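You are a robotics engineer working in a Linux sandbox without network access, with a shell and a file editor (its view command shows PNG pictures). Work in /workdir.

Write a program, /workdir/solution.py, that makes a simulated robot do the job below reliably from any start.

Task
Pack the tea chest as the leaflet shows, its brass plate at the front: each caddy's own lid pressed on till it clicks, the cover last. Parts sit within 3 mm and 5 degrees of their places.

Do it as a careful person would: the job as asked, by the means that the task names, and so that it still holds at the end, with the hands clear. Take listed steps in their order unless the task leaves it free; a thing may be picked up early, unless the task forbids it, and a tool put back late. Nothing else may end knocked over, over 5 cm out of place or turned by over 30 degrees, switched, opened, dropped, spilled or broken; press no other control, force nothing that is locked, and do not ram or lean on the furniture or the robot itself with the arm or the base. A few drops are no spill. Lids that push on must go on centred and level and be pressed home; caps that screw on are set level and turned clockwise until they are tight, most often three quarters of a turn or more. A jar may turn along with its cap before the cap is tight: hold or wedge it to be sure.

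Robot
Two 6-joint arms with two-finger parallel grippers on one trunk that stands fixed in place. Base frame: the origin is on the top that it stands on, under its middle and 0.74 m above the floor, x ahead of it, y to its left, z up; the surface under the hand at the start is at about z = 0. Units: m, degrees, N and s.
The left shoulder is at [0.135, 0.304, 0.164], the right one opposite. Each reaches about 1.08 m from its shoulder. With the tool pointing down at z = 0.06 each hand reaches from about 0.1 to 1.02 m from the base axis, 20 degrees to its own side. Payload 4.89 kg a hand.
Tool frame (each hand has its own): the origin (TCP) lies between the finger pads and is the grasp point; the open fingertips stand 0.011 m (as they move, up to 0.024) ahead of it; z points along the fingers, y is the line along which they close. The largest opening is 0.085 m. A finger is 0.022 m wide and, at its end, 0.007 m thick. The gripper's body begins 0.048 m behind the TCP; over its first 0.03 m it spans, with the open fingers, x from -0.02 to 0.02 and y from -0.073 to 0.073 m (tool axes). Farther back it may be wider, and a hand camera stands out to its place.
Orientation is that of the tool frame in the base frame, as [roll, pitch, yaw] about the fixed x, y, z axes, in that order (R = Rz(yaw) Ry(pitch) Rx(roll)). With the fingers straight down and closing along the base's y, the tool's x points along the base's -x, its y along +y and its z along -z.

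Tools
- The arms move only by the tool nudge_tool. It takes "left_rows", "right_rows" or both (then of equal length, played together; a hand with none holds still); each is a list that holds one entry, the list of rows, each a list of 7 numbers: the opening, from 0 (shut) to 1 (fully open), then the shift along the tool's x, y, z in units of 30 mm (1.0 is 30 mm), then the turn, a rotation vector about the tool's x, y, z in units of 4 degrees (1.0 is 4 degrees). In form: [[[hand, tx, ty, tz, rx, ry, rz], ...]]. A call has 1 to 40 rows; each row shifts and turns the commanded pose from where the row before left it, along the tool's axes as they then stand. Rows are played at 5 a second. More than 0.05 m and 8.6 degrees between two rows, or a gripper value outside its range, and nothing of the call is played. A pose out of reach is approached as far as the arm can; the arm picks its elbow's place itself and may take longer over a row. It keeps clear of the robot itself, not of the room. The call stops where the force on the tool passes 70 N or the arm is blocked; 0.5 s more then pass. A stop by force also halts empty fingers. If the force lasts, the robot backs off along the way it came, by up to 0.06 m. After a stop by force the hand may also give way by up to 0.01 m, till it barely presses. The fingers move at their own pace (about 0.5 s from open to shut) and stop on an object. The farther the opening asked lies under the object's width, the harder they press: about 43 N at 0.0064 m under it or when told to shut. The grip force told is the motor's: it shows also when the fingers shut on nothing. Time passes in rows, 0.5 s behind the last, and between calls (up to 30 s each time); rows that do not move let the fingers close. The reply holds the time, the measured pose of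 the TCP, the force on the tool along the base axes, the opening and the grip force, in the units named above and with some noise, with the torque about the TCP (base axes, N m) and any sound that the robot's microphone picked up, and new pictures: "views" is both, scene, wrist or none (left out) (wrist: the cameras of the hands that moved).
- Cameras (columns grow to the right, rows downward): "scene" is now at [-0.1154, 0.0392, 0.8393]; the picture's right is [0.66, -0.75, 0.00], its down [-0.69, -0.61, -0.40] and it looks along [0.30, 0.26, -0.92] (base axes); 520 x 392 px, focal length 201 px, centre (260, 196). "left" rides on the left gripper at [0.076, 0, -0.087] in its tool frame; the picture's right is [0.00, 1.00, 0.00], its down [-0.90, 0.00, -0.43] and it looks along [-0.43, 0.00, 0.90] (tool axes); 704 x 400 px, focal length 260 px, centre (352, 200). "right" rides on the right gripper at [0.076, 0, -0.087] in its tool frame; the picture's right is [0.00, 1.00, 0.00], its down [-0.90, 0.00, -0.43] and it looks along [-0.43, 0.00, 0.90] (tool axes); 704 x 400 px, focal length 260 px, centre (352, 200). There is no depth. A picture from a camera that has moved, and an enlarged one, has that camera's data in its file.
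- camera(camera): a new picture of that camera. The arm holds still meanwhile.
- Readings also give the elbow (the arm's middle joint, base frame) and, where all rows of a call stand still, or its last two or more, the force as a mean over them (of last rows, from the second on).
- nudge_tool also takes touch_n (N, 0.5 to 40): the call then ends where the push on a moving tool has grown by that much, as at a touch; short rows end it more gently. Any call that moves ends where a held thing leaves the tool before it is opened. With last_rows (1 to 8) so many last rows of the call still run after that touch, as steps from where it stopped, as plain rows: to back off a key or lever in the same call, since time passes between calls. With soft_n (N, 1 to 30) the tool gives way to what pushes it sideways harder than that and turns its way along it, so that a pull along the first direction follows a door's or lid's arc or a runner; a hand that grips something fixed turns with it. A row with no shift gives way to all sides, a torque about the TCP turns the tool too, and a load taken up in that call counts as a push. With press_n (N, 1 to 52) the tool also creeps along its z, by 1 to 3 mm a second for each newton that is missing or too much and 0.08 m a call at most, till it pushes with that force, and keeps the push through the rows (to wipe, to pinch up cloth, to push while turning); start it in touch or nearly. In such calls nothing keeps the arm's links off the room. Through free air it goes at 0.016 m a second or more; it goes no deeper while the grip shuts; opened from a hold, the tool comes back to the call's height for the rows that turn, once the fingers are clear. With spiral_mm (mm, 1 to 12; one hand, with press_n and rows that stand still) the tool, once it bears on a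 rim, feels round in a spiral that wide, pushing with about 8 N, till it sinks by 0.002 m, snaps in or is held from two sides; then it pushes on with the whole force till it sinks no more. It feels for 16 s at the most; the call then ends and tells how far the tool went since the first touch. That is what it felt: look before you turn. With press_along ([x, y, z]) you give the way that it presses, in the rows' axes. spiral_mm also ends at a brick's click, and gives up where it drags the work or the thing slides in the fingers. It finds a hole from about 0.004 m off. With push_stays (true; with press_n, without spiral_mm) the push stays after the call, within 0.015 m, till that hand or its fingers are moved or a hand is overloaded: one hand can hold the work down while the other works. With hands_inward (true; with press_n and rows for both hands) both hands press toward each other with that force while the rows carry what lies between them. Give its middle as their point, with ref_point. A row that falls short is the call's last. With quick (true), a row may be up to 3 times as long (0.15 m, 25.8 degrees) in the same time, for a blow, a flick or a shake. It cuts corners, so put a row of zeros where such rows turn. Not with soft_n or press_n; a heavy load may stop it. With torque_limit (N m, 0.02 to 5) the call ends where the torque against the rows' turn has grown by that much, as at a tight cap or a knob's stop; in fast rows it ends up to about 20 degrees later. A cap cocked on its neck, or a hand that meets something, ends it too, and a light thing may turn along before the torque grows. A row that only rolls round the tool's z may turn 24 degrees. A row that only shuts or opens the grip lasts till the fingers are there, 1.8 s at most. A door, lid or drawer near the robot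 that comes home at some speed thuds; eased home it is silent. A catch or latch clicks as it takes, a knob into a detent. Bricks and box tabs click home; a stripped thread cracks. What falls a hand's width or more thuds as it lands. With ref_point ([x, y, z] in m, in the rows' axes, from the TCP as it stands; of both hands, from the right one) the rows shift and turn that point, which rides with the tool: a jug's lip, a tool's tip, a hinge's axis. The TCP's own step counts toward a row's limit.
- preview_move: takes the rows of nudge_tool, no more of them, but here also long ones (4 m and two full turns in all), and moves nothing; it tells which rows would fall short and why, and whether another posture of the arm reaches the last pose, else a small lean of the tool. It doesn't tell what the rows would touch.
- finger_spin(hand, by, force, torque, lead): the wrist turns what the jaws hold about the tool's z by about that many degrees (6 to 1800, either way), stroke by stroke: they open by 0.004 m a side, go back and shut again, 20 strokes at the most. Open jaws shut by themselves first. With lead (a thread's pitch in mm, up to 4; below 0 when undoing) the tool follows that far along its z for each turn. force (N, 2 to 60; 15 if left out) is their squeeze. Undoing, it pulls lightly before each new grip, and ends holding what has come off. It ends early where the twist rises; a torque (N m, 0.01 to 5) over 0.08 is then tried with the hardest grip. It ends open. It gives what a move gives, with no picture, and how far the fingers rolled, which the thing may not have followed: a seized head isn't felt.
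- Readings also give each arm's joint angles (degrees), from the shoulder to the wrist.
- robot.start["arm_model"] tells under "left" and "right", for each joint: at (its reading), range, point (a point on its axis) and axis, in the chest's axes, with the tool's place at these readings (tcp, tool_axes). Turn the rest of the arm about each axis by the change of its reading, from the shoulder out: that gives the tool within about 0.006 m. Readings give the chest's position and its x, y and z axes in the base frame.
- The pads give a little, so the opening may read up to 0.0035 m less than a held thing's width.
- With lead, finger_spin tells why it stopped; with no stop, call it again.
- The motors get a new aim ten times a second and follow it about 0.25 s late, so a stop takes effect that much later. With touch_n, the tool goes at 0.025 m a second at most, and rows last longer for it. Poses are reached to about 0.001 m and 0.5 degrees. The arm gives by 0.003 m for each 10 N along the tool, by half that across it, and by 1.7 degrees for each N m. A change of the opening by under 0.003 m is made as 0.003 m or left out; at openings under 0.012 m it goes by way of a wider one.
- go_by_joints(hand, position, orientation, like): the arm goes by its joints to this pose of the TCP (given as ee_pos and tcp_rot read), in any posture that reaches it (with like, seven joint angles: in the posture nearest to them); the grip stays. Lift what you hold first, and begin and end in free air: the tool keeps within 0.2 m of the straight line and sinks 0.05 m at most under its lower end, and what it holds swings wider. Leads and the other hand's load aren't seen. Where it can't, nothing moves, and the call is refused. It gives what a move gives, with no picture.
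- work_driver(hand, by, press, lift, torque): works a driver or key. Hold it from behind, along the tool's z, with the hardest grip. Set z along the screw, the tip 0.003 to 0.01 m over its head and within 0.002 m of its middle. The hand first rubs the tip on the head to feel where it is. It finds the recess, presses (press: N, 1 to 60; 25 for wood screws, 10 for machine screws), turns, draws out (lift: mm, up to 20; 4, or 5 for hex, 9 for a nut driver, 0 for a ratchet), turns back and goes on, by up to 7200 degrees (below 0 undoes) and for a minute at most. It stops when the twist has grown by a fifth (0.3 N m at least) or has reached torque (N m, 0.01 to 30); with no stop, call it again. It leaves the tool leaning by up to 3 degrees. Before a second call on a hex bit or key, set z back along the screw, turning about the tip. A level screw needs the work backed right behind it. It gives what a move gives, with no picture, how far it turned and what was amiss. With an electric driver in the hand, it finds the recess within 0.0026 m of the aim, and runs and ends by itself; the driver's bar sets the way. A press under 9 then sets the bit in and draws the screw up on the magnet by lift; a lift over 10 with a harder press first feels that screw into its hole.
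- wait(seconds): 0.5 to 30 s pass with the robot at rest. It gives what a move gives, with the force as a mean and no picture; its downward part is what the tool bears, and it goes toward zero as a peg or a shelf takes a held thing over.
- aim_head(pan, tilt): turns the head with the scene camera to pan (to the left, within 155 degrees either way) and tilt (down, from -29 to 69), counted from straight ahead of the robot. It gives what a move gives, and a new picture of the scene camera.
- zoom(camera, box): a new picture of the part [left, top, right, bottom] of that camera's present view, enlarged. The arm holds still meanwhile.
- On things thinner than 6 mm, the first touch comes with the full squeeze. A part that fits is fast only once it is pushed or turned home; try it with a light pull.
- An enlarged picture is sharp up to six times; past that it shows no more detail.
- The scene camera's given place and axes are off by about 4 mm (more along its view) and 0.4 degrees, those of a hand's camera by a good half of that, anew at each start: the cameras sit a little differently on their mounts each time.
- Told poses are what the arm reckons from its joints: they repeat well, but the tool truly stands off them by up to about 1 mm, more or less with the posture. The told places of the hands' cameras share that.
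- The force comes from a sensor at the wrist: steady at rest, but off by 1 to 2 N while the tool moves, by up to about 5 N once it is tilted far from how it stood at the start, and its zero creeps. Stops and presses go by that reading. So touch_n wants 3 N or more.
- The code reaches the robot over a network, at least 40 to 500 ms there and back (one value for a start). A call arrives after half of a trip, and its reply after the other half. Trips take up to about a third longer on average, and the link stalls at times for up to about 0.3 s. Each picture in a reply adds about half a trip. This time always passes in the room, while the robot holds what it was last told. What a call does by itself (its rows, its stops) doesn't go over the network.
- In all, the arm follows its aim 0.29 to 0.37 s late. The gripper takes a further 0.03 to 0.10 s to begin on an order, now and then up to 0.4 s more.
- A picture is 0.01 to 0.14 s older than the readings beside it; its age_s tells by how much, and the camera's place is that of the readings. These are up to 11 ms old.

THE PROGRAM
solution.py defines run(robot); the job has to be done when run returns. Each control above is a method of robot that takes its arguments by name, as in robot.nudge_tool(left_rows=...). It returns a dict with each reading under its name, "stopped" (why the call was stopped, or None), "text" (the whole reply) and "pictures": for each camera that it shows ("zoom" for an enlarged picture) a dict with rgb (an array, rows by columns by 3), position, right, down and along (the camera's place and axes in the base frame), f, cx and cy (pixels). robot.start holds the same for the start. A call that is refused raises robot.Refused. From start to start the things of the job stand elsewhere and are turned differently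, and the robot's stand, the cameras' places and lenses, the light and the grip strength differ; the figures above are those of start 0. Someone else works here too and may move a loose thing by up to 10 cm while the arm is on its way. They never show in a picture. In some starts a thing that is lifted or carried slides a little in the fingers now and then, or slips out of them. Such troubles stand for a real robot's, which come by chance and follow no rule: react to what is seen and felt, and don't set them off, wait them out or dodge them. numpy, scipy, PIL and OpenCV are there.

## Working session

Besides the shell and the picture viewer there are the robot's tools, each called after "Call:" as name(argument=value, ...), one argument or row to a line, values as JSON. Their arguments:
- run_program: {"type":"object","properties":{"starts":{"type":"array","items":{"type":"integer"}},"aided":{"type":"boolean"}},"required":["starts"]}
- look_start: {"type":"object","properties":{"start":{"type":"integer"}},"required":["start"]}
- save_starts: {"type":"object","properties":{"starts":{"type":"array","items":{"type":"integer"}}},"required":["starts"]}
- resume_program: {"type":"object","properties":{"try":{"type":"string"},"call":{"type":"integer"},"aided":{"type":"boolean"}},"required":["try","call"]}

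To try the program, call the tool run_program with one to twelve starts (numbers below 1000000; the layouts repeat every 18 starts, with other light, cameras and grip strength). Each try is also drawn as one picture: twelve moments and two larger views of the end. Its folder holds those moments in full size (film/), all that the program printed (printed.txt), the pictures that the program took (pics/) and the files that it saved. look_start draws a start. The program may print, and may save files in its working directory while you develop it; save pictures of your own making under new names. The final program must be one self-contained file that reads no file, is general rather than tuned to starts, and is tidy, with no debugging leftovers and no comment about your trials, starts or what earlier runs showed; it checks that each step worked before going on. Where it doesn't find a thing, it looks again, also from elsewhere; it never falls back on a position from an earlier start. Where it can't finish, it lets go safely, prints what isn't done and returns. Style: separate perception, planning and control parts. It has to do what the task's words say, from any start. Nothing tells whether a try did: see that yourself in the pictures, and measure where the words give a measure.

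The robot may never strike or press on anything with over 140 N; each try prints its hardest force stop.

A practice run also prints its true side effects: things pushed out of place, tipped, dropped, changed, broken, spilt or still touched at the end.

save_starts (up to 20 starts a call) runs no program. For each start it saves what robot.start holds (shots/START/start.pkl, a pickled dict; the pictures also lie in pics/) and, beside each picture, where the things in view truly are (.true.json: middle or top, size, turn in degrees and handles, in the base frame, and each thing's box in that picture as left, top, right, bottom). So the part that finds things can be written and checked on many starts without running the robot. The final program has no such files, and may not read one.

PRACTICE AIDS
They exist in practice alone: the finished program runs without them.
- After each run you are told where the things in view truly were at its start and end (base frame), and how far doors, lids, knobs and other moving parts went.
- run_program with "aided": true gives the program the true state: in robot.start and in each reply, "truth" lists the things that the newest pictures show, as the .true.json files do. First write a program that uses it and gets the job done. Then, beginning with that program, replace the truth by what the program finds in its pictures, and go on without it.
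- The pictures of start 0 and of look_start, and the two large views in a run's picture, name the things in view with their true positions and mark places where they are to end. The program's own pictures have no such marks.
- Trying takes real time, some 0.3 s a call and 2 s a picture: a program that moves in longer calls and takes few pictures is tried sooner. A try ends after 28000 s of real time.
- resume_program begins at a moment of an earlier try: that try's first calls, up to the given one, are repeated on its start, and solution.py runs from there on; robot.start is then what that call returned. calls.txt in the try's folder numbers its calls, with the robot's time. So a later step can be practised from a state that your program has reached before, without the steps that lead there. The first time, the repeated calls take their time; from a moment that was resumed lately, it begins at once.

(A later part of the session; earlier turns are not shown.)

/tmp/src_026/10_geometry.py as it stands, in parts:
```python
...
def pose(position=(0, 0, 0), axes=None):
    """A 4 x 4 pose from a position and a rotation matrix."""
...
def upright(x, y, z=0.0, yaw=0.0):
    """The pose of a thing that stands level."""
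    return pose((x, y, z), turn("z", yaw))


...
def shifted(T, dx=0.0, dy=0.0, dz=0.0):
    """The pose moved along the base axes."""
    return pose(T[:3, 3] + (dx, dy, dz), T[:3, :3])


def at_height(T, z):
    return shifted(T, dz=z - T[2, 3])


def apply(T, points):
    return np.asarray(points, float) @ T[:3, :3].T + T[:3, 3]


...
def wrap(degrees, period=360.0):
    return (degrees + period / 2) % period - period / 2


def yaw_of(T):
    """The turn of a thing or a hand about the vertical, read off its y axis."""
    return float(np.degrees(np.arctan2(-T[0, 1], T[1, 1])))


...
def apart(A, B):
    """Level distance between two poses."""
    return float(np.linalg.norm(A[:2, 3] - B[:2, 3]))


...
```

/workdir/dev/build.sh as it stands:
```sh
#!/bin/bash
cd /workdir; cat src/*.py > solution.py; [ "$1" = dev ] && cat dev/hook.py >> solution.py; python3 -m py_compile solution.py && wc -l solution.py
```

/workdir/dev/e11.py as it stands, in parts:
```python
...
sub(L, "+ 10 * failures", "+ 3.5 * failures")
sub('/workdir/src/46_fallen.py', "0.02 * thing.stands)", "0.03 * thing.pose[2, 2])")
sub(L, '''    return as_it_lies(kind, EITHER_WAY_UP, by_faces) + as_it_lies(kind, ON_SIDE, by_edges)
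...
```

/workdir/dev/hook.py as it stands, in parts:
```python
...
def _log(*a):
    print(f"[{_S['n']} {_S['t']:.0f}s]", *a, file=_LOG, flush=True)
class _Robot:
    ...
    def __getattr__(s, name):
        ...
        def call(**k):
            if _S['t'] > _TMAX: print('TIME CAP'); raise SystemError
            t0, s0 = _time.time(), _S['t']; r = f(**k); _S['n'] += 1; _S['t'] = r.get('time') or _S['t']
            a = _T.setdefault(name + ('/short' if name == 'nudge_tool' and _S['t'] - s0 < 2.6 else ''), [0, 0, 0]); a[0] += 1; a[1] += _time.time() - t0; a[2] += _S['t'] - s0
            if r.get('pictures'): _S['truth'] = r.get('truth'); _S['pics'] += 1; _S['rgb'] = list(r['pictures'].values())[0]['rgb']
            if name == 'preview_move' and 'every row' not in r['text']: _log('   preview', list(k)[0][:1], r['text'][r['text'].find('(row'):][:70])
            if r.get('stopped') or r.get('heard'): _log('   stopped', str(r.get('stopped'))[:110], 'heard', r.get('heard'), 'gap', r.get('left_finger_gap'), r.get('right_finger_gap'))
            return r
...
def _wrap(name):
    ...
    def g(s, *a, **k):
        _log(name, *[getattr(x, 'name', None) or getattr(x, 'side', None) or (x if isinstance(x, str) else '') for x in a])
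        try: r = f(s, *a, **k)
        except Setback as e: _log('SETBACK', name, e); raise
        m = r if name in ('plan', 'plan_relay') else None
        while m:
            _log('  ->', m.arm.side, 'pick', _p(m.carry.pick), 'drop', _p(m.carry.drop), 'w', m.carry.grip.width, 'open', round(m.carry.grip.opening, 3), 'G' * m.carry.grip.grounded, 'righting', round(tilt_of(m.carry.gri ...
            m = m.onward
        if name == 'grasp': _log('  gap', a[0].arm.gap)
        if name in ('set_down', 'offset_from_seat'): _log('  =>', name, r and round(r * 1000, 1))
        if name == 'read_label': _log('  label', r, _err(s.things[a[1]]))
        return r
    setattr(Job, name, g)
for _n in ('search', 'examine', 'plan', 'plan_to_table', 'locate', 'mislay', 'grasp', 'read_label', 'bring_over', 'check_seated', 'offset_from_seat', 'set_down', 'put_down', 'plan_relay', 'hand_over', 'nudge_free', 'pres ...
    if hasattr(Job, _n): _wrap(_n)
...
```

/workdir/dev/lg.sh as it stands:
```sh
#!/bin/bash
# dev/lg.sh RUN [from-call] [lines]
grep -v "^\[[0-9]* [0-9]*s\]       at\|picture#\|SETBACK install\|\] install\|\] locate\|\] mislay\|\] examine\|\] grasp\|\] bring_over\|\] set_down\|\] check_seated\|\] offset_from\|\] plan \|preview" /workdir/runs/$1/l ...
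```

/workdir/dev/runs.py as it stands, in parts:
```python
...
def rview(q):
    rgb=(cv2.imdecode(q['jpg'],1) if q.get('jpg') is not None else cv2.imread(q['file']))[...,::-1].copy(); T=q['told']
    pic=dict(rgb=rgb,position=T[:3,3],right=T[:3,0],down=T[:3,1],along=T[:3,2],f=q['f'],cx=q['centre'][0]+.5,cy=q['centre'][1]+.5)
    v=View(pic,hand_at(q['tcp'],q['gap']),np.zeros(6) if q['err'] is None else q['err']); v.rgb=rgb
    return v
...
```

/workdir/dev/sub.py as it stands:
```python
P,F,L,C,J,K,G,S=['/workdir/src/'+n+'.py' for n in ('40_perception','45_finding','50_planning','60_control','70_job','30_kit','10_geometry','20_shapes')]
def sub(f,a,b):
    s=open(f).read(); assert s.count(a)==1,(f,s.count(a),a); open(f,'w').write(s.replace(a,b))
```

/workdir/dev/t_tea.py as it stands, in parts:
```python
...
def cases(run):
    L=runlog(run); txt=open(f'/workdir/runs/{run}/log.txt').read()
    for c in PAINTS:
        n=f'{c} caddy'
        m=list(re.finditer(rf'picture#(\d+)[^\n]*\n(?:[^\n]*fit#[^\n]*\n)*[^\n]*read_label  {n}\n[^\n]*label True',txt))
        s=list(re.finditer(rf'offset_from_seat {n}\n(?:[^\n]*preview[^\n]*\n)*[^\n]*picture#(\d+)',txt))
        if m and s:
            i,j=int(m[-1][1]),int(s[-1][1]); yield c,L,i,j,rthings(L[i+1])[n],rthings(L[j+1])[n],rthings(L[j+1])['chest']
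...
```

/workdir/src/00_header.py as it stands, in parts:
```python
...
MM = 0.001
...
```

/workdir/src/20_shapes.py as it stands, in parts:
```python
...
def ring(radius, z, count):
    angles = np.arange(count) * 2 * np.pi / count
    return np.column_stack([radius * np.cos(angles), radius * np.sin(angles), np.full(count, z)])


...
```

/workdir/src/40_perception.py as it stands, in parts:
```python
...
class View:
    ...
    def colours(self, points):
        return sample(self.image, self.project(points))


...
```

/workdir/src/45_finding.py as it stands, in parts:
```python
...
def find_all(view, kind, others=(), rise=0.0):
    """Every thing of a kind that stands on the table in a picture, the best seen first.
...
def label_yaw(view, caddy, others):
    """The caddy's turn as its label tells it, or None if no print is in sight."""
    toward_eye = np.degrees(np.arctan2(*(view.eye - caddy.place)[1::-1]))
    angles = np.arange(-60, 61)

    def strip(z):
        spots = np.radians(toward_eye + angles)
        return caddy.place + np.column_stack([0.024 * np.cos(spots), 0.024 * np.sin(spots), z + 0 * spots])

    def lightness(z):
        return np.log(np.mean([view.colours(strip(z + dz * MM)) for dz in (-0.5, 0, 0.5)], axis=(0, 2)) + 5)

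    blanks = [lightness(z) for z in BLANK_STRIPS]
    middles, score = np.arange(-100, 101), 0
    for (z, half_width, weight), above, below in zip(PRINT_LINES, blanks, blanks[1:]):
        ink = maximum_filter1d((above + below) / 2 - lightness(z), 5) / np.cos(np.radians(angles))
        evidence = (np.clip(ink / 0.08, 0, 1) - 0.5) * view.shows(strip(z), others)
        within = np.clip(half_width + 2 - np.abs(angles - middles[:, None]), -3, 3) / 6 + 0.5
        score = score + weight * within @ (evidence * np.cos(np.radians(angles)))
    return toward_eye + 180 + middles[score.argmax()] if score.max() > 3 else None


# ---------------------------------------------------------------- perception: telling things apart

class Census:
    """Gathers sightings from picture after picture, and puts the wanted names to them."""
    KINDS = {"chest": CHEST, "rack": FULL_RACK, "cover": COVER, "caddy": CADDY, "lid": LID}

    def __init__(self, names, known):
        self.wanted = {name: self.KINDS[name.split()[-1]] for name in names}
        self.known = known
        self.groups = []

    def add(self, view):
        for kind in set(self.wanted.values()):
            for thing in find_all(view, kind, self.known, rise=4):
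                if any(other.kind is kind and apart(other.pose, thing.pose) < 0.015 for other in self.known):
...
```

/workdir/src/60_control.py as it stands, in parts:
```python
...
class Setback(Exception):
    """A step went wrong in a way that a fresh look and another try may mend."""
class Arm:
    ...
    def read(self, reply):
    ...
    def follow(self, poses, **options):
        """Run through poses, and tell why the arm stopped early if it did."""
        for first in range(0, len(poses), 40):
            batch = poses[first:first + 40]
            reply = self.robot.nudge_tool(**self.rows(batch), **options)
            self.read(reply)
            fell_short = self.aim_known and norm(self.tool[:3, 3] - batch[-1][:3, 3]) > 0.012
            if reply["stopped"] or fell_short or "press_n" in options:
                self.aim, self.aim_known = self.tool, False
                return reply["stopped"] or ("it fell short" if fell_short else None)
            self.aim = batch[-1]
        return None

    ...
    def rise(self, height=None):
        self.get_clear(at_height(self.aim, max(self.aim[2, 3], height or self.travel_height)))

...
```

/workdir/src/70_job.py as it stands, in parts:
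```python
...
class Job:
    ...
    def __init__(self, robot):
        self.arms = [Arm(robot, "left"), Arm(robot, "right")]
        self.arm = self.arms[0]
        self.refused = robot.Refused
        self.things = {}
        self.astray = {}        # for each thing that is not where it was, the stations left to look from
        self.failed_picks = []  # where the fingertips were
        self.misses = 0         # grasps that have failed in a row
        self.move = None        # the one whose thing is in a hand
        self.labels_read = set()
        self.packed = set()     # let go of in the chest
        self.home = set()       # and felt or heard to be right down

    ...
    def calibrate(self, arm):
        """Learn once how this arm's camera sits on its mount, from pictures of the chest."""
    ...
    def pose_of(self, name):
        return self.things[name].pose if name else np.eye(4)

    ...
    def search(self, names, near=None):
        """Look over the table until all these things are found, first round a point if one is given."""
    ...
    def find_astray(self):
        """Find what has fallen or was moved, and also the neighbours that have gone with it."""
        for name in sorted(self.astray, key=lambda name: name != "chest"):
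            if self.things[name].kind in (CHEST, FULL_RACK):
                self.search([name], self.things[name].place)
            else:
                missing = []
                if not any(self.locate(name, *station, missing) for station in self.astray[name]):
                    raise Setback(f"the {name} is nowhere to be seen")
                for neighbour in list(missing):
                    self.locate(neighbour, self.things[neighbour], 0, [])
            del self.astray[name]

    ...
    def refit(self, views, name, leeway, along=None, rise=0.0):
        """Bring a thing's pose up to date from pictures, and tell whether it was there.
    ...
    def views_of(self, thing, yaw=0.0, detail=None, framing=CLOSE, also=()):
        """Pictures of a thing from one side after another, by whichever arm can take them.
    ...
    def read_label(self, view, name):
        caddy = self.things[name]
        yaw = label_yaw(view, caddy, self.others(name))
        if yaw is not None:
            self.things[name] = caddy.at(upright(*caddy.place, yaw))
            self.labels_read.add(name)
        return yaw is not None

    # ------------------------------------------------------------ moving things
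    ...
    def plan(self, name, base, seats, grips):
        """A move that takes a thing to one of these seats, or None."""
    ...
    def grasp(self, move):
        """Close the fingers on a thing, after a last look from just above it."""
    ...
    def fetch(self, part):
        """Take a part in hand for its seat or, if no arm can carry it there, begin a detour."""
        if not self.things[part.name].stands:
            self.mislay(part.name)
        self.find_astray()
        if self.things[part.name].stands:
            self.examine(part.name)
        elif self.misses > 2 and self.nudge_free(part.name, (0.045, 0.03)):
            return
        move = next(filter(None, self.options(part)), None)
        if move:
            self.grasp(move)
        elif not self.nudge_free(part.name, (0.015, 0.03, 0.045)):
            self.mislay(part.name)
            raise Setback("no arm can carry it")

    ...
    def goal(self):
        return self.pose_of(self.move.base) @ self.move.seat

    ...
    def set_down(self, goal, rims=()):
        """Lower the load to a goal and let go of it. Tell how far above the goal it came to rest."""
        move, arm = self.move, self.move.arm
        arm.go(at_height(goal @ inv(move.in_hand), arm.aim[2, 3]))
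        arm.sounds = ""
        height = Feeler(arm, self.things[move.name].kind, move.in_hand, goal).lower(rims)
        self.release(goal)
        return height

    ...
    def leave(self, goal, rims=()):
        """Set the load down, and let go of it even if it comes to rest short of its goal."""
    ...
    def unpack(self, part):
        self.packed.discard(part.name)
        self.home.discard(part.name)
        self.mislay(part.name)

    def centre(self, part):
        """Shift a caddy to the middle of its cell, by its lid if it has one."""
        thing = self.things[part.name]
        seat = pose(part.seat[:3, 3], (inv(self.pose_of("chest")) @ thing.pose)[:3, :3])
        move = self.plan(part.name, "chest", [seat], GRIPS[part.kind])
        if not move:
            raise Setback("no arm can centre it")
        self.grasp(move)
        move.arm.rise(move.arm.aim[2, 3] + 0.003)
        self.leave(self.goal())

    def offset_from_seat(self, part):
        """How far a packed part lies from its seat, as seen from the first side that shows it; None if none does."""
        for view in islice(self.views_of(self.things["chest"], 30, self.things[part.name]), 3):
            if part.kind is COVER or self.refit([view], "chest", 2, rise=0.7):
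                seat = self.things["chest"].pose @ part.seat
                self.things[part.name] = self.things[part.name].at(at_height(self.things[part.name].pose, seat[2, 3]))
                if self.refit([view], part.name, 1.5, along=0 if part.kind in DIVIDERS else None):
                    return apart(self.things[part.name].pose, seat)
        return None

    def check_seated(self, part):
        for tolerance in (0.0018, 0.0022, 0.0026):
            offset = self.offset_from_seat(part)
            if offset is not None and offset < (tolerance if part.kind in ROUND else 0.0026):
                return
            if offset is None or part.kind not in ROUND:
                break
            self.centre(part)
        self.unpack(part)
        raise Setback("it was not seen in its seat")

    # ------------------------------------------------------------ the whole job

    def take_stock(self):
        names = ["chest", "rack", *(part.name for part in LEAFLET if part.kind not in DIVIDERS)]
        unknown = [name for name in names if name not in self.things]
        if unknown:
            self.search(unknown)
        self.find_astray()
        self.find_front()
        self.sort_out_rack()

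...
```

```bash
cd /workdir; dev/build.sh dev; dev/lg.sh 047_start92 326 30 | cut -c1-140; grep -n "picture#" runs/047_start92/log.txt | sed -n 48,56p | cut -c1-120; cat src/46_fallen.py
```

```text
2613 solution.py
[326 525s] SETBACK grasp the fingers did not close on it
[336 536s] ANYHOW caddy 0.2 round [209. 233. 30.] None
[345 558s] ANYHOW caddy 0.2 round [150. 166. 30.] None
[359 578s] ANYHOW caddy 0.2 round [150. 386. 30.] None
[368 601s] ANYHOW caddy 0.2 round [209. 233. 30.] s0.89 at [300.9 208.6 29.8] tilt 0 
[377 622s] ANYHOW caddy 0.05 round [301. 209. 30.] s0.95 at [300.6 208.3 30.3] tilt 0 
[380 636s] fit#62 refit caddy 0.96 (300.5,208.3,0.0 y-29.1 t0.1)  
[380 636s] read_label blue caddy
[380 636s] label True 
[381 636s] -> right pick (300.5,208.3,73.8 y4.4 t0.0) drop (258.1,443.3,81.8 y-14.3 t0.0) w 0.043 open 0.059 R 0 chest
[383 640s] fit#63 refit caddy 0.96 (300.6,208.2,0.0 y19.4 t0.0)  
[387 647s] gap 0.0422
[391 651s] fit#64 fit_held caddy 0.93 (292.2,433.5,100.2 y0.8 t0.1)  
[391 651s] fit#64 refit chest 0.87 (287.7,385.9,0.4 y0.7 t0.0)  
[403 671s] => set_down -0.5
[406 674s] fit#65 refit chest 0.89 (287.6,385.5,-0.3 y0.6 t0.0)  
[406 674s] fit#65 refit caddy 0.91 (257.3,443.5,7.7 y0.6 t0.0)  
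[406 674s] => offset_from_seat 0.7
[409 677s] fit#66 refit caddy 0.91 (226.6,47.5,0.0 y-0.0 t0.0)  
[409 677s] read_label white caddy
[409 677s] label True 
[410 677s] -> right pick (226.6,47.5,73.8 y8.2 t0.0) drop (258.6,385.2,81.5 y-44.4 t0.0) w 0.043 open 0.059 R 0 chest
[412 681s] fit#67 refit caddy 0.91 (226.8,47.3,0.0 y53.2 t0.0)  
[416 688s] gap 0.0429
[420 693s] fit#68 fit_held caddy 0.83 (283.9,359.4,99.6 y0.7 t0.2)  
[420 693s] fit#68 refit chest 0.93 (287.4,385.8,0.0 y0.6 t0.0)  
[432 712s] => set_down -0.5
[435 716s] fit#69 refit chest 0.90 (287.6,385.6,-0.2 y0.6 t0.0)  
[435 716s] fit#69 refit caddy 0.90 (258.2,386.2,7.8 y0.6 t0.0)  
[435 716s] => offset_from_seat 1.0
309:[330 528s]  picture#47 right (180.0,233.4,270.6 y-0.1 t0.1) f428
310:[333 531s]  picture#48 right (194.6,257.8,270.0 y-59.9 t0.1) f428
311:[336 536s]  picture#49 right (194.6,208.0,269.8 y60.0 t0.1) f428
314:[339 549s]  picture#50 right (121.2,166.3,270.3 y0.1 t0.2) f428
315:[342 552s]  picture#51 right (135.5,190.2,270.1 y-60.1 t0.4) f428
316:[345 558s]  picture#52 right (135.8,140.3,270.8 y60.0 t0.3) f428
324:[353 570s]  picture#53 right (150.4,356.9,269.4 y89.8 t0.1) f428
325:[356 575s]  picture#54 right (184.6,385.4,269.6 y-0.3 t14.9) f428
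326:[359 578s]  picture#55 right (167.1,355.2,269.1 y-60.0 t15.1) f428


# ---------------------------------------------------------------- perception: things in any attitude

SLANTS = 24     # a picture's edges are sorted by so many directions of their normals


def slant_of(normals):
    """The number of an image direction, which is given as a complex number."""
    return np.rint(np.angle(normals) * SLANTS / (2 * np.pi)).astype(int) % SLANTS


class EdgeMap:
    """The sharp edges in a picture that border on a paint and belong to no known thing."""

    def __init__(self, view, paint, known):
        self.view = view
        slope = view.contrast[0] + 1j * view.contrast[1]
        power, doubled = (np.abs(slope) ** 2).mean(axis=-1), (slope ** 2).mean(axis=-1)
        self.normals = np.exp(0.5j * np.angle(gaussian_filter(doubled, 1)))
        pixels = np.moveaxis(np.indices(power.shape)[::-1], 0, -1)
        across = np.stack([self.normals.real, self.normals.imag], axis=-1)
        crest = power >= np.maximum(*[sample(power, pixels + side * across)[..., 0] for side in (-1, 1)])
        sharp = power > 1.3 * gaussian_filter(power, 2.5) + 1.5 * FAINT_EDGE ** 2
        straight = np.abs(gaussian_filter(doubled, 2.5)) > 0.6 * gaussian_filter(power, 2.5)
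        inward = [np.where(crest & sharp & straight & is_painted(view, sample(view.image, pixels + 2.5 * side * across), paint),
                           slant_of(side * self.normals), np.nan) for side in (-1, 1)]
        explained = self.outlines_of(known)
        self.distances = np.array([
            distance_from((np.abs(wrap(np.array(inward) - slant, SLANTS)) <= 1).any(axis=0)
                          & (distance_from(np.abs(wrap(explained - slant, SLANTS / 2)) <= 2) > 2.5))
            for slant in range(SLANTS)])

    def outlines_of(self, things):
        """The slant of these things' outlines, at the pixels where they run."""
        slants = np.full(self.normals.shape, np.nan)
        for thing in things:
            outline = Outline(self.view, thing, [other for other in things if other is not thing], 0)
            if len(outline.points):
                slants[self.cells(outline.pixels)] = slant_of(outline.normals @ (1, 1j))
        return slants

    def cells(self, pixels):
        """Rows and columns."""
        return tuple(np.moveaxis(np.clip(np.rint(pixels), 0, self.view.size - 1).astype(int), -1, 0)[::-1])

    def planes(self, points):
        """The normals of the planes through the eye in which the edges seen at these points lie."""
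        normals = self.normals[self.cells(self.view.project(points))] * self.on_edge(points)
        along = np.column_stack([-normals.imag, normals.real, 0 * normals.real]) @ self.view.pose[:3, :3].T
        return unit(np.cross(points - self.view.eye, along))

    def on_edge(self, points):
        pixels = self.view.project(points)
        return self.view.holds(pixels) & (self.distances.min(axis=0) <= 1)[self.cells(pixels)]

    def overlap(self, kind, middles, axes, blur):
        """For each of many poses, the share of a kind's outline that lies on edges."""
        camera = self.view.pose
        axes, middles = camera[:3, :3].T @ axes, apply(inv(camera), middles)
        ways, points, directions = outline_table(kind)
        nearest = np.argmin(np.einsum("ni,nij->nj", middles, axes) @ ways.T, axis=1)
        points, directions = [column[nearest] @ axes.transpose(0, 2, 1) for column in (points, directions)]
        rays = (points + middles[:, None]) / (points[..., 2:] + middles[:, None, 2:])
        normals = (directions - directions[..., 2:] * rays) @ (1j, -1, 0)
        pixels = rays[..., :2] * self.view.f + self.view.centre
        nearness = 1 / (1 + (self.distances[(slant_of(normals), *self.cells(pixels))] / blur) ** 2)
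        return np.mean(np.minimum(np.abs(normals), 1) * np.where(self.view.holds(pixels), nearness, 0.25), axis=1)


@lru_cache
def outline_table(kind):
    """Ways toward an eye, and for each some points of the outline, counted from the middle, with
    the direction in which it runs clockwise there."""
    ways, table = unit(np.random.default_rng(0).standard_normal((300, 3))), []
    for eye in kind.middle + 0.3 * ways:
        points, directions, inward, _ = kind.outline(eye)
        sense = np.sign((np.cross(directions, inward) * (points - eye)).sum(axis=1, keepdims=True))
        table.append(np.array([points - kind.middle, sense * directions])[:, np.linspace(0, len(points) - 1, 30).astype(int)])
    return ways, *np.swapaxes(table, 0, 1)


def edges_in_space(maps, spot, radius, chance):
    """Points near a spot, with their directions, where all pictures that frame them agree on an edge."""
    points = chance.uniform((-radius, -radius, 0), (radius, radius, 0.12), (1500000, 3)) + (*spot[:2], 0)
    for edge_map in maps:
        points = points[edge_map.on_edge(points) | ~edge_map.view.frames(points)]
    points = points[np.sum([edge_map.view.frames(points) for edge_map in maps], axis=0) > 1]
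    _, spreads, directions = np.linalg.svd(np.stack([edge_map.planes(points) for edge_map in maps], axis=1))
    agreed = (spreads[:, 1] > 0.1) & (spreads[:, 2:] < 0.1).all(axis=1)
    return points[agreed], directions[agreed, 2]


def clearance_near(spot, known):
    """A quick function that tells how far points lie from the table and the known things."""
    cell, corner, size = 3 * MM, np.r_[spot[:2] - 0.3, -0.018], np.array([200, 200, 50])
    points = corner + cell * np.indices(size).reshape(3, -1).T
    grid = points[:, 2].copy()
    for thing in known:
        near = norm(points - thing.middle, axis=1) < thing.kind.radius + 0.01
        grid[near] = np.minimum(grid[near], distance_to([thing], points[near]))
    return lambda asked: grid[np.ravel_multi_index(np.rint((asked - corner) / cell).astype(int).T, size, "clip").T]


def axes_along(directions, chance):
    """Axes whose x runs along each direction, rolled at random."""
    sideways = unit(np.cross(directions, chance.standard_normal(directions.shape)))
    return np.stack([directions, sideways, np.cross(directions, sideways)], axis=-1)


def rough_poses(maps, kind, spot, radius, known):
    """Poses near a spot in which a kind rests on something with its outline on edges, the likeliest first."""
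    chance = np.random.default_rng(0)
    anchors, bearings = edges_in_space(maps, spot, radius + kind.radius, chance)
    if not len(anchors):
        return
    clearance = clearance_near(spot, known)
    hull = kind.points[::1 + len(kind.points) // 60] - kind.middle

    def scores(middles, axes, blur):
        gaps = clearance(middles[:, None] + hull @ axes.transpose(0, 2, 1)).min(axis=1)
        return (np.mean([edge_map.overlap(kind, middles, axes, blur) for edge_map in maps], axis=0)
                - 20 * np.clip(np.abs(gaps) - 0.003, 0, 0.015))

    points, directions = [column.reshape(-1, 3) for column in outline_table(kind)[1:]]
    there, own = chance.integers(len(anchors), size=80000), chance.integers(len(points), size=80000)
    axes = axes_along(bearings[there], chance) @ axes_along(directions[own], chance).transpose(0, 2, 1)
    middles = anchors[there] - np.einsum("nij,nj->ni", axes, points[own])
    ranked = np.argsort(-scores(middles, axes, 4))[:4000]
    best = ranked[np.unique(np.rint(middles[ranked] / (7 * MM)), axis=0, return_index=True)[1]]
    best = ranked[np.isin(ranked, best)][:700]
    middles, axes = middles[best], axes[best]
    for width in np.geomspace(4, 0.7, 70):
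        shifts, turns = width * MM * chance.standard_normal((2, *middles.shape))
        tried = middles + 0.5 * shifts, Rotation.from_rotvec(0.7 * turns / kind.radius).as_matrix() @ axes
        better = scores(*tried, 1 + width) > scores(middles, axes, 1 + width)
        middles[better], axes[better] = tried[0][better], tried[1][better]
    taken = []
    for index in np.argsort(-scores(middles, axes, 1.7)):
        thing = Thing(kind, pose(middles[index], axes[index]) @ pose(-kind.middle))
        if room(thing, known) > -0.004 and all(distance_to([other], thing.points).max() > 0.006 for other in taken):
            taken.append(thing)
            yield thing


def fit_freely(views, thing, others):
    """The thing fitted to pictures from several sides, free to shift and to turn any way."""
    angle = np.degrees(2 * MM / thing.kind.radius)
    roll, spin = angle * (2 if thing.kind in DIVIDERS else 1), 0 if thing.kind in ROUND else angle
    return fit(views, thing, looseness(1.5, 1.5, 1.5, angle, roll, spin), others, thing.pose @ pose(thing.kind.middle))


def fit_level(views, thing, others):
    """The thing fitted as lying on one of its sides, or None if it is tilted too far for that."""
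    axes = thing.pose[:3, :3]
    if thing.kind in ROUND:
        axes = axes @ turn("z", np.degrees(np.arctan2(axes[2, 1], axes[2, 0])))
    steepest = np.argmax(np.abs(axes[2]))
    if abs(axes[2, steepest]) < 0.95:
        return None
    righting, _ = Rotation.align_vectors([(0, 0, np.sign(axes[2, steepest]))], [axes[:, steepest]])
    guess = thing.at(pose(thing.middle, righting.as_matrix() @ axes) @ pose(-thing.kind.middle))
    foot = guess.points[:, 2].min()
    on_table = foot < 0.003
    guess = guess.at(shifted(guess.pose, dz=-foot * on_table))
    spin = 0 if thing.kind in ROUND and steepest == 2 else np.degrees(1.5 * MM / thing.kind.radius)
    return fit(views, guess, looseness(2, 2, 0 if on_table else 2, yaw=spin), others, pose(guess.middle))


SLOT_SPOTS = {LONG: list(product((-0.029, 0.029), np.arange(0.026, 0.042, 0.003))),
              SHORT: list(product((0,), np.arange(0.004, 0.02, 0.003)))}


def turned_over(thing):
    middle = pose(thing.kind.middle)
    return thing.at(thing.pose @ middle @ pose(axes=turn("y", 180)) @ inv(middle))


def shows_top(view, thing, others):
    """How plainly a picture shows what marks a thing's top from its foot, from 0 to 1."""
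    way = unit(apply(inv(thing.pose), view.eye) - thing.kind.middle)

    def lightness(points):
        return np.sort(np.nan_to_num(tints(view, thing, points, others)[:, 2]))

    if thing.kind in DIVIDERS:
        marks = [[tints(view, thing, [(0.002 * np.sign(way[0]), y + aside, z)], others) for aside in (0, -0.006, 0.006)]
                 for y, z in SLOT_SPOTS[thing.kind]]
        contrasts = [min(norm(slot - left), norm(slot - right)) for slot, left, right in marks
                     if len(slot) and len(left) and len(right)]
        return min(np.sum(contrasts) / len(marks) / 0.08, 1)
    if thing.kind is CADDY and way[2] > 0.4:
        return float(grain(view, thing, 0.058) > 0.055)
    if thing.kind is LID and way[2] < -0.4:
        wall, floor = lightness(ring(0.0205, 0, 48)), lightness(ring(0.006, 0, 12))
        return float(len(floor) > 0 and np.median(floor) - wall[:12].mean() > 0.1)
    return 0.0


def has_paint(views, thing, paint):
    """Whether no other paint explains a caddy's or a lid's tint better, whichever way up it is."""
    seen = np.vstack([tints(view, way, PAINTED_SPOTS[thing.kind]) for view in views for way in (thing, turned_over(thing))])
    return len(seen) > 0 and tint_misfits(np.median(seen, axis=0), [paint, *PAINTS.values()], 0.5).argmin() == 0


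def shows_wood(views, divider, known):
    """Whether a good part of a divider's face is in sight, and looks like its wood on the whole."""
    ys = np.linspace(-0.93, 0.93, 12) * divider.kind.points[:, 1].max()
    faces = apply(divider.pose, list(product((-0.002, 0.002), ys, (0.006, 0.022, 0.038))))
    wooden = [is_painted(view, view.colours(faces), PALE_WOOD)[view.shows(faces, [divider, *known])]
              for view in views if not edge_on(view.eye, divider)]
    return max(map(np.sum, wooden), default=0) > 0.2 * len(faces) and np.concatenate(wooden).mean() > 0.6


def find_anyhow(views, lost, paint, radius, known):
    """A thing near where it was, in whatever attitude, from pictures taken from several sides; or None."""
    maps = [EdgeMap(view, paint, known) for view in views]

    def is_possible(thing):
        distances = distance_to(known, thing.points)
        return (min(distances.min(), thing.points[:, 2].min()) > -0.003 and np.percentile(distances, 70) > 0.0025
                and (thing.kind not in ROUND or has_paint(views, thing, paint))
                and (thing.kind not in DIVIDERS or shows_wood(views, thing, known)))

    def merit(thing):
        overlaps = [edges.overlap(thing.kind, thing.middle[None], thing.pose[None, :3, :3], 1.7) for edges in maps]
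        tells = [shows_top(view, thing, known) - shows_top(view, turned_over(thing), known) for view in views]
        return (thing.support + np.mean(overlaps) + 0.15 * np.mean(tells)
                + 0.06 * thing.lies_level + 0.03 * thing.pose[2, 2])

    guesses = [lost, *islice(rough_poses(maps, lost.kind, lost.middle, radius, known), 12)]
    if lost.kind in TOP_FIGURES:
        guesses += [thing for thing in find_all(views[0], lost.kind, known) if apart(thing.pose, lost.pose) < radius]
    fitted = [fitting(views, way, known) for guess in guesses for way in (guess, turned_over(guess))
              for fitting in (fit_freely, fit_level)]
    best = max(filter(is_possible, filter(None, fitted)), key=merit, default=None)
    return replace(lost, pose=best.pose, support=best.support) if best and merit(best) > 1.0 else None
```

```bash
cd /workdir/dev; cat > e15.py <<'E'
from sub import *
FA='/workdir/src/46_fallen.py'
sub(FA,'''        guesses += [thing for thing in find_all(views[0], lost.kind, known) if apart(thing.pose, lost.pose) < radius]
''','''        guesses += [thing for view in views for thing in find_all(view, lost.kind, known)[:3]
                    if apart(thing.pose, lost.pose) < radius]
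''')
sub(F,'''    return toward_eye + 180 + middles[score.argmax()] if score.max() > 3 else None
''','''    return toward_eye + 180 + middles[score.argmax()] if score.max() > 3 else None


def leaves_of(view, caddy):
    """The pattern of the tea leaves in a caddy, in its own axes: the spectra of some rings."""
    rings = [apply(caddy.pose, ring(radius * MM, 0.058, 720)) for radius in np.arange(6, 18.1, 0.5)]
    grey = np.log(view.colours(np.array(rings)).mean(axis=-1) + 10)
    pattern = grey - uniform_filter1d(grey, 90, axis=1, mode="wrap")
    return np.fft.fft(pattern / norm(pattern))


def turned_by_leaves(view, caddy, leaves):
    """The caddy turned so that its leaves show their known pattern. That works where its label is hidden."""
    tried = [caddy.at(shifted(caddy.pose, x * MM, y * MM)) for x, y in product((-0.6, 0, 0.6), repeat=2)]
    match = np.max([np.fft.ifft(leaves_of(view, there) * leaves.conj()).real.sum(axis=0) for there in tried], axis=0)
    return caddy.at(caddy.pose @ upright(0, 0, 0, 360 * match.argmax() / len(match))) if match.max() > 0.4 else caddy
''')
sub(J,'''        self.labels_read = set()
''','''        self.labels_read = set()
        self.leaves = {}        # each caddy's pattern of tea leaves, as seen along with its label
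''')
sub(J,'''            self.labels_read.add(name)
''','''            self.labels_read.add(name)
            self.leaves[name] = leaves_of(view, self.things[name])
''')
s=open(J).read(); a=s.index("    def centre(self, part):"); b=s.index("    # ------------------------------------------------------------ the whole job")
s=s[:a]+'''    def centre(self, part):
        """Set a caddy right in its cell. One with a lid is shifted by that."""
        as_it_is_turned = (inv(self.pose_of("chest")) @ self.pose_of(part.name))[:3, :3]
        seat = pose(part.seat[:3, 3], as_it_is_turned) if part.kind is LID else part.seat
        move = self.plan(part.name, "chest", [seat], GRIPS[part.kind])
        if not move:
            raise Setback("no arm can centre it")
        self.grasp(move)
        move.arm.rise(move.arm.aim[2, 3] + 0.003)
        self.leave(self.goal())

    def miss_from_seat(self, part):
        """By how many mm a packed part misses its seat, or degrees if that is more for a caddy; None if it is not seen."""
        name = part.name
        for view in islice(self.views_of(self.things["chest"], 30, self.things[name]), 3):
            if part.kind is COVER or self.refit([view], "chest", 2, rise=0.7):
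                seat, askew = self.pose_of("chest") @ part.seat, 0
                self.things[name] = self.things[name].at(at_height(self.pose_of(name), seat[2, 3]))
                if self.refit([view], name, 1.5, along=0 if part.kind in DIVIDERS else None):
                    if part.kind is CADDY:
                        self.things[name] = turned_by_leaves(view, self.things[name], self.leaves[name])
                        askew = abs(wrap(yaw_of(self.pose_of(name)) - yaw_of(seat)))
                    return max(apart(self.pose_of(name), seat) / MM, askew)
        return None

    def check_seated(self, part):
        """Look at a packed part, and set it right or have it packed anew. A lid that has clicked stays on."""
        for tolerance in (1.8, 2.2, 2.6) if part.kind in ROUND else (2.6,):
            miss = self.miss_from_seat(part)
            if part.kind is LID if miss is None else miss < tolerance:
                return
            if miss is None or part.kind not in ROUND:
                self.unpack(part)
                break
            self.centre(part)
        raise Setback("it was not seen in its seat")

'''+s[b:]
open(J,'w').write(s)
sub(J,'''        unknown = [name for name in names if name not in self.things]
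        if unknown:
            self.search(unknown)
        self.find_astray()
''','''        self.find_astray()
        unknown = [name for name in names if name not in self.things]
        if unknown:
            for arm in self.arms if "chest" in self.things else ():
                self.calibrate(arm)
            self.search(unknown)
''')
sub(J,'''for name in sorted(self.astray, key=lambda name: name != "chest"):''','''for name in sorted(self.astray.keys() - self.packed, key=lambda name: (name != "chest", name)):''')
sub(J,'''        arm.go(at_height(goal @ inv(move.in_hand), arm.aim[2, 3]))
''','''        arm.go(at_height(goal @ inv(move.in_hand), min(arm.aim[2, 3], move.carry.height)))
''')
sub(C,'''            self.aim = batch[-1]
''','''            self.aim = self.tool if "out of reach" in reply["text"] else batch[-1]
''')
sub('/workdir/dev/hook.py',"'check_seated', 'offset_from_seat', 'set_down'","'check_seated', 'miss_from_seat', 'set_down'")
sub('/workdir/dev/hook.py',"        if name in ('set_down', 'offset_from_seat'): _log('  =>', name, r and round(r * 1000, 1))","        if name in ('set_down', 'miss_from_seat'): _log('  =>', name, r and round(r * (1000 if name == 'set_down' else 1), 1))")
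sub('/workdir/dev/hook.py',"            if r.get('stopped') or","            if name != 'preview_move' and 'out of reach' in r['text']: _log('   REACH', r['text'][r['text'].find('out of reach'):][:130])\n            if r.get('stopped') or")
E
python3 e15.py; sed -i 's/offset_from/miss_from/' lg.sh; grep -n "for _n in" hook.py | cut -c1-400; cat ../src/10_geometry.py ../src/00_header.py
```

```text
73:for _n in ('search', 'examine', 'plan', 'plan_to_table', 'locate', 'mislay', 'grasp', 'read_label', 'bring_over', 'check_seated', 'miss_from_seat', 'set_down', 'put_down', 'plan_relay', 'hand_over', 'nudge_free', 'press_home', 'centre', 'install'):


# ---------------------------------------------------------------- geometry

def turn(axis, degrees):
    """Rotation matrix about 'x', 'y' or 'z'."""
    return Rotation.from_euler(axis, degrees, degrees=True).as_matrix()


def pose(position=(0, 0, 0), axes=None):
    """A 4 x 4 pose from a position and a rotation matrix."""
    T = np.eye(4)
    T[:3, 3] = position
    if axes is not None:
        T[:3, :3] = axes
    return T


def upright(x, y, z=0.0, yaw=0.0):
    """The pose of a thing that stands level."""
    return pose((x, y, z), turn("z", yaw))


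def hand_pose(position, yaw, pitch=0.0):
    """Fingers down, turned by yaw (0: camera toward the robot), leaning about the closing line."""
    return pose(position, turn("z", yaw) @ FINGERS_DOWN @ turn("y", pitch))


def shifted(T, dx=0.0, dy=0.0, dz=0.0):
    """The pose moved along the base axes."""
    return pose(T[:3, 3] + (dx, dy, dz), T[:3, :3])


def at_height(T, z):
    return shifted(T, dz=z - T[2, 3])


def apply(T, points):
    return np.asarray(points, float) @ T[:3, :3].T + T[:3, 3]


def twist(v):
    """The pose for a shift (m) and a rotation vector (rad), given as six numbers."""
    return pose(v[:3], Rotation.from_rotvec(v[3:]).as_matrix())


def rotation_vector(axes):
    return Rotation.from_matrix(axes).as_rotvec()


def wrap(degrees, period=360.0):
    return (degrees + period / 2) % period - period / 2


def yaw_of(T):
    """The turn of a thing or a hand about the vertical, read off its y axis."""
    return float(np.degrees(np.arctan2(-T[0, 1], T[1, 1])))


def tilt_of(T):
    """The angle between a thing's z axis and the vertical."""
    return float(np.degrees(np.arccos(np.clip(T[2, 2], -1, 1))))


def apart(A, B):
    """Level distance between two poses."""
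    return float(np.linalg.norm(A[:2, 3] - B[:2, 3]))


def unit(v):
    v = np.asarray(v, float)
    return v / np.maximum(np.linalg.norm(v, axis=-1, keepdims=True), 1e-12)
"""Pack the tea chest as its leaflet shows: dividers, caddies, lids, cover.

The parts of this file: geometry, shapes, the kit, perception, planning, control, the job.
Lengths are in metres, angles in degrees and forces in newtons. A pose is a 4 x 4 matrix in
the base frame. A thing's own origin is the middle of its foot, and its front faces its own -x.
"""
from dataclasses import dataclass, field, replace
from functools import cached_property, lru_cache
from itertools import combinations, islice, product

import cv2
import numpy as np
from numpy.linalg import inv, norm
from scipy.fft import fft2, ifft2
from scipy.ndimage import (distance_transform_edt, gaussian_filter, maximum_filter, maximum_filter1d,
                           uniform_filter1d)
from scipy.optimize import least_squares, linear_sum_assignment
from scipy.spatial.transform import Rotation

MM = 0.001
FINGERS_DOWN = np.diag([-1.0, 1.0, -1.0])
```

```bash
cd /workdir/dev; python3 - <<'E'
from sub import *
sub('/workdir/src/00_header.py','''from scipy.ndimage import (distance_transform_edt, gaussian_filter, maximum_filter, maximum_filter1d,
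                           uniform_filter1d)''','from scipy.ndimage import gaussian_filter, maximum_filter, maximum_filter1d, uniform_filter1d')
E
grep -n distance_transform_edt ../src/*.py; cat > t.py <<'E'
from t_tea import *
for run in ('040_start79','047_start98','047_start106','040_start76'):
    t0=time.time(); print(run,[round(wrap(yaw_of(turned_by_leaves(rview(L[j]),b,leaves_of(rview(L[i]),a)).pose)-yaw_of(ch.pose)),1) for c,L,i,j,a,b,ch in cases(run)],round(time.time()-t0,1))
E
python3 t.py; cd ..; dev/build.sh dev
```

```text
040_start79 [-0.5, -6.0, 0.0, 0.0, 0.0, 0.0] 0.3
047_start98 [0.0, 0.0, 0.0, 0.0, 0.0, 3.5] 0.3
047_start106 [-3.5, 0.5, 0.0, 0.0, 0.0, 0.0] 0.3
040_start76 [-2.5, 0.5, 0.0, 0.0, 0.0, -0.5] 0.3
2638 solution.py
```

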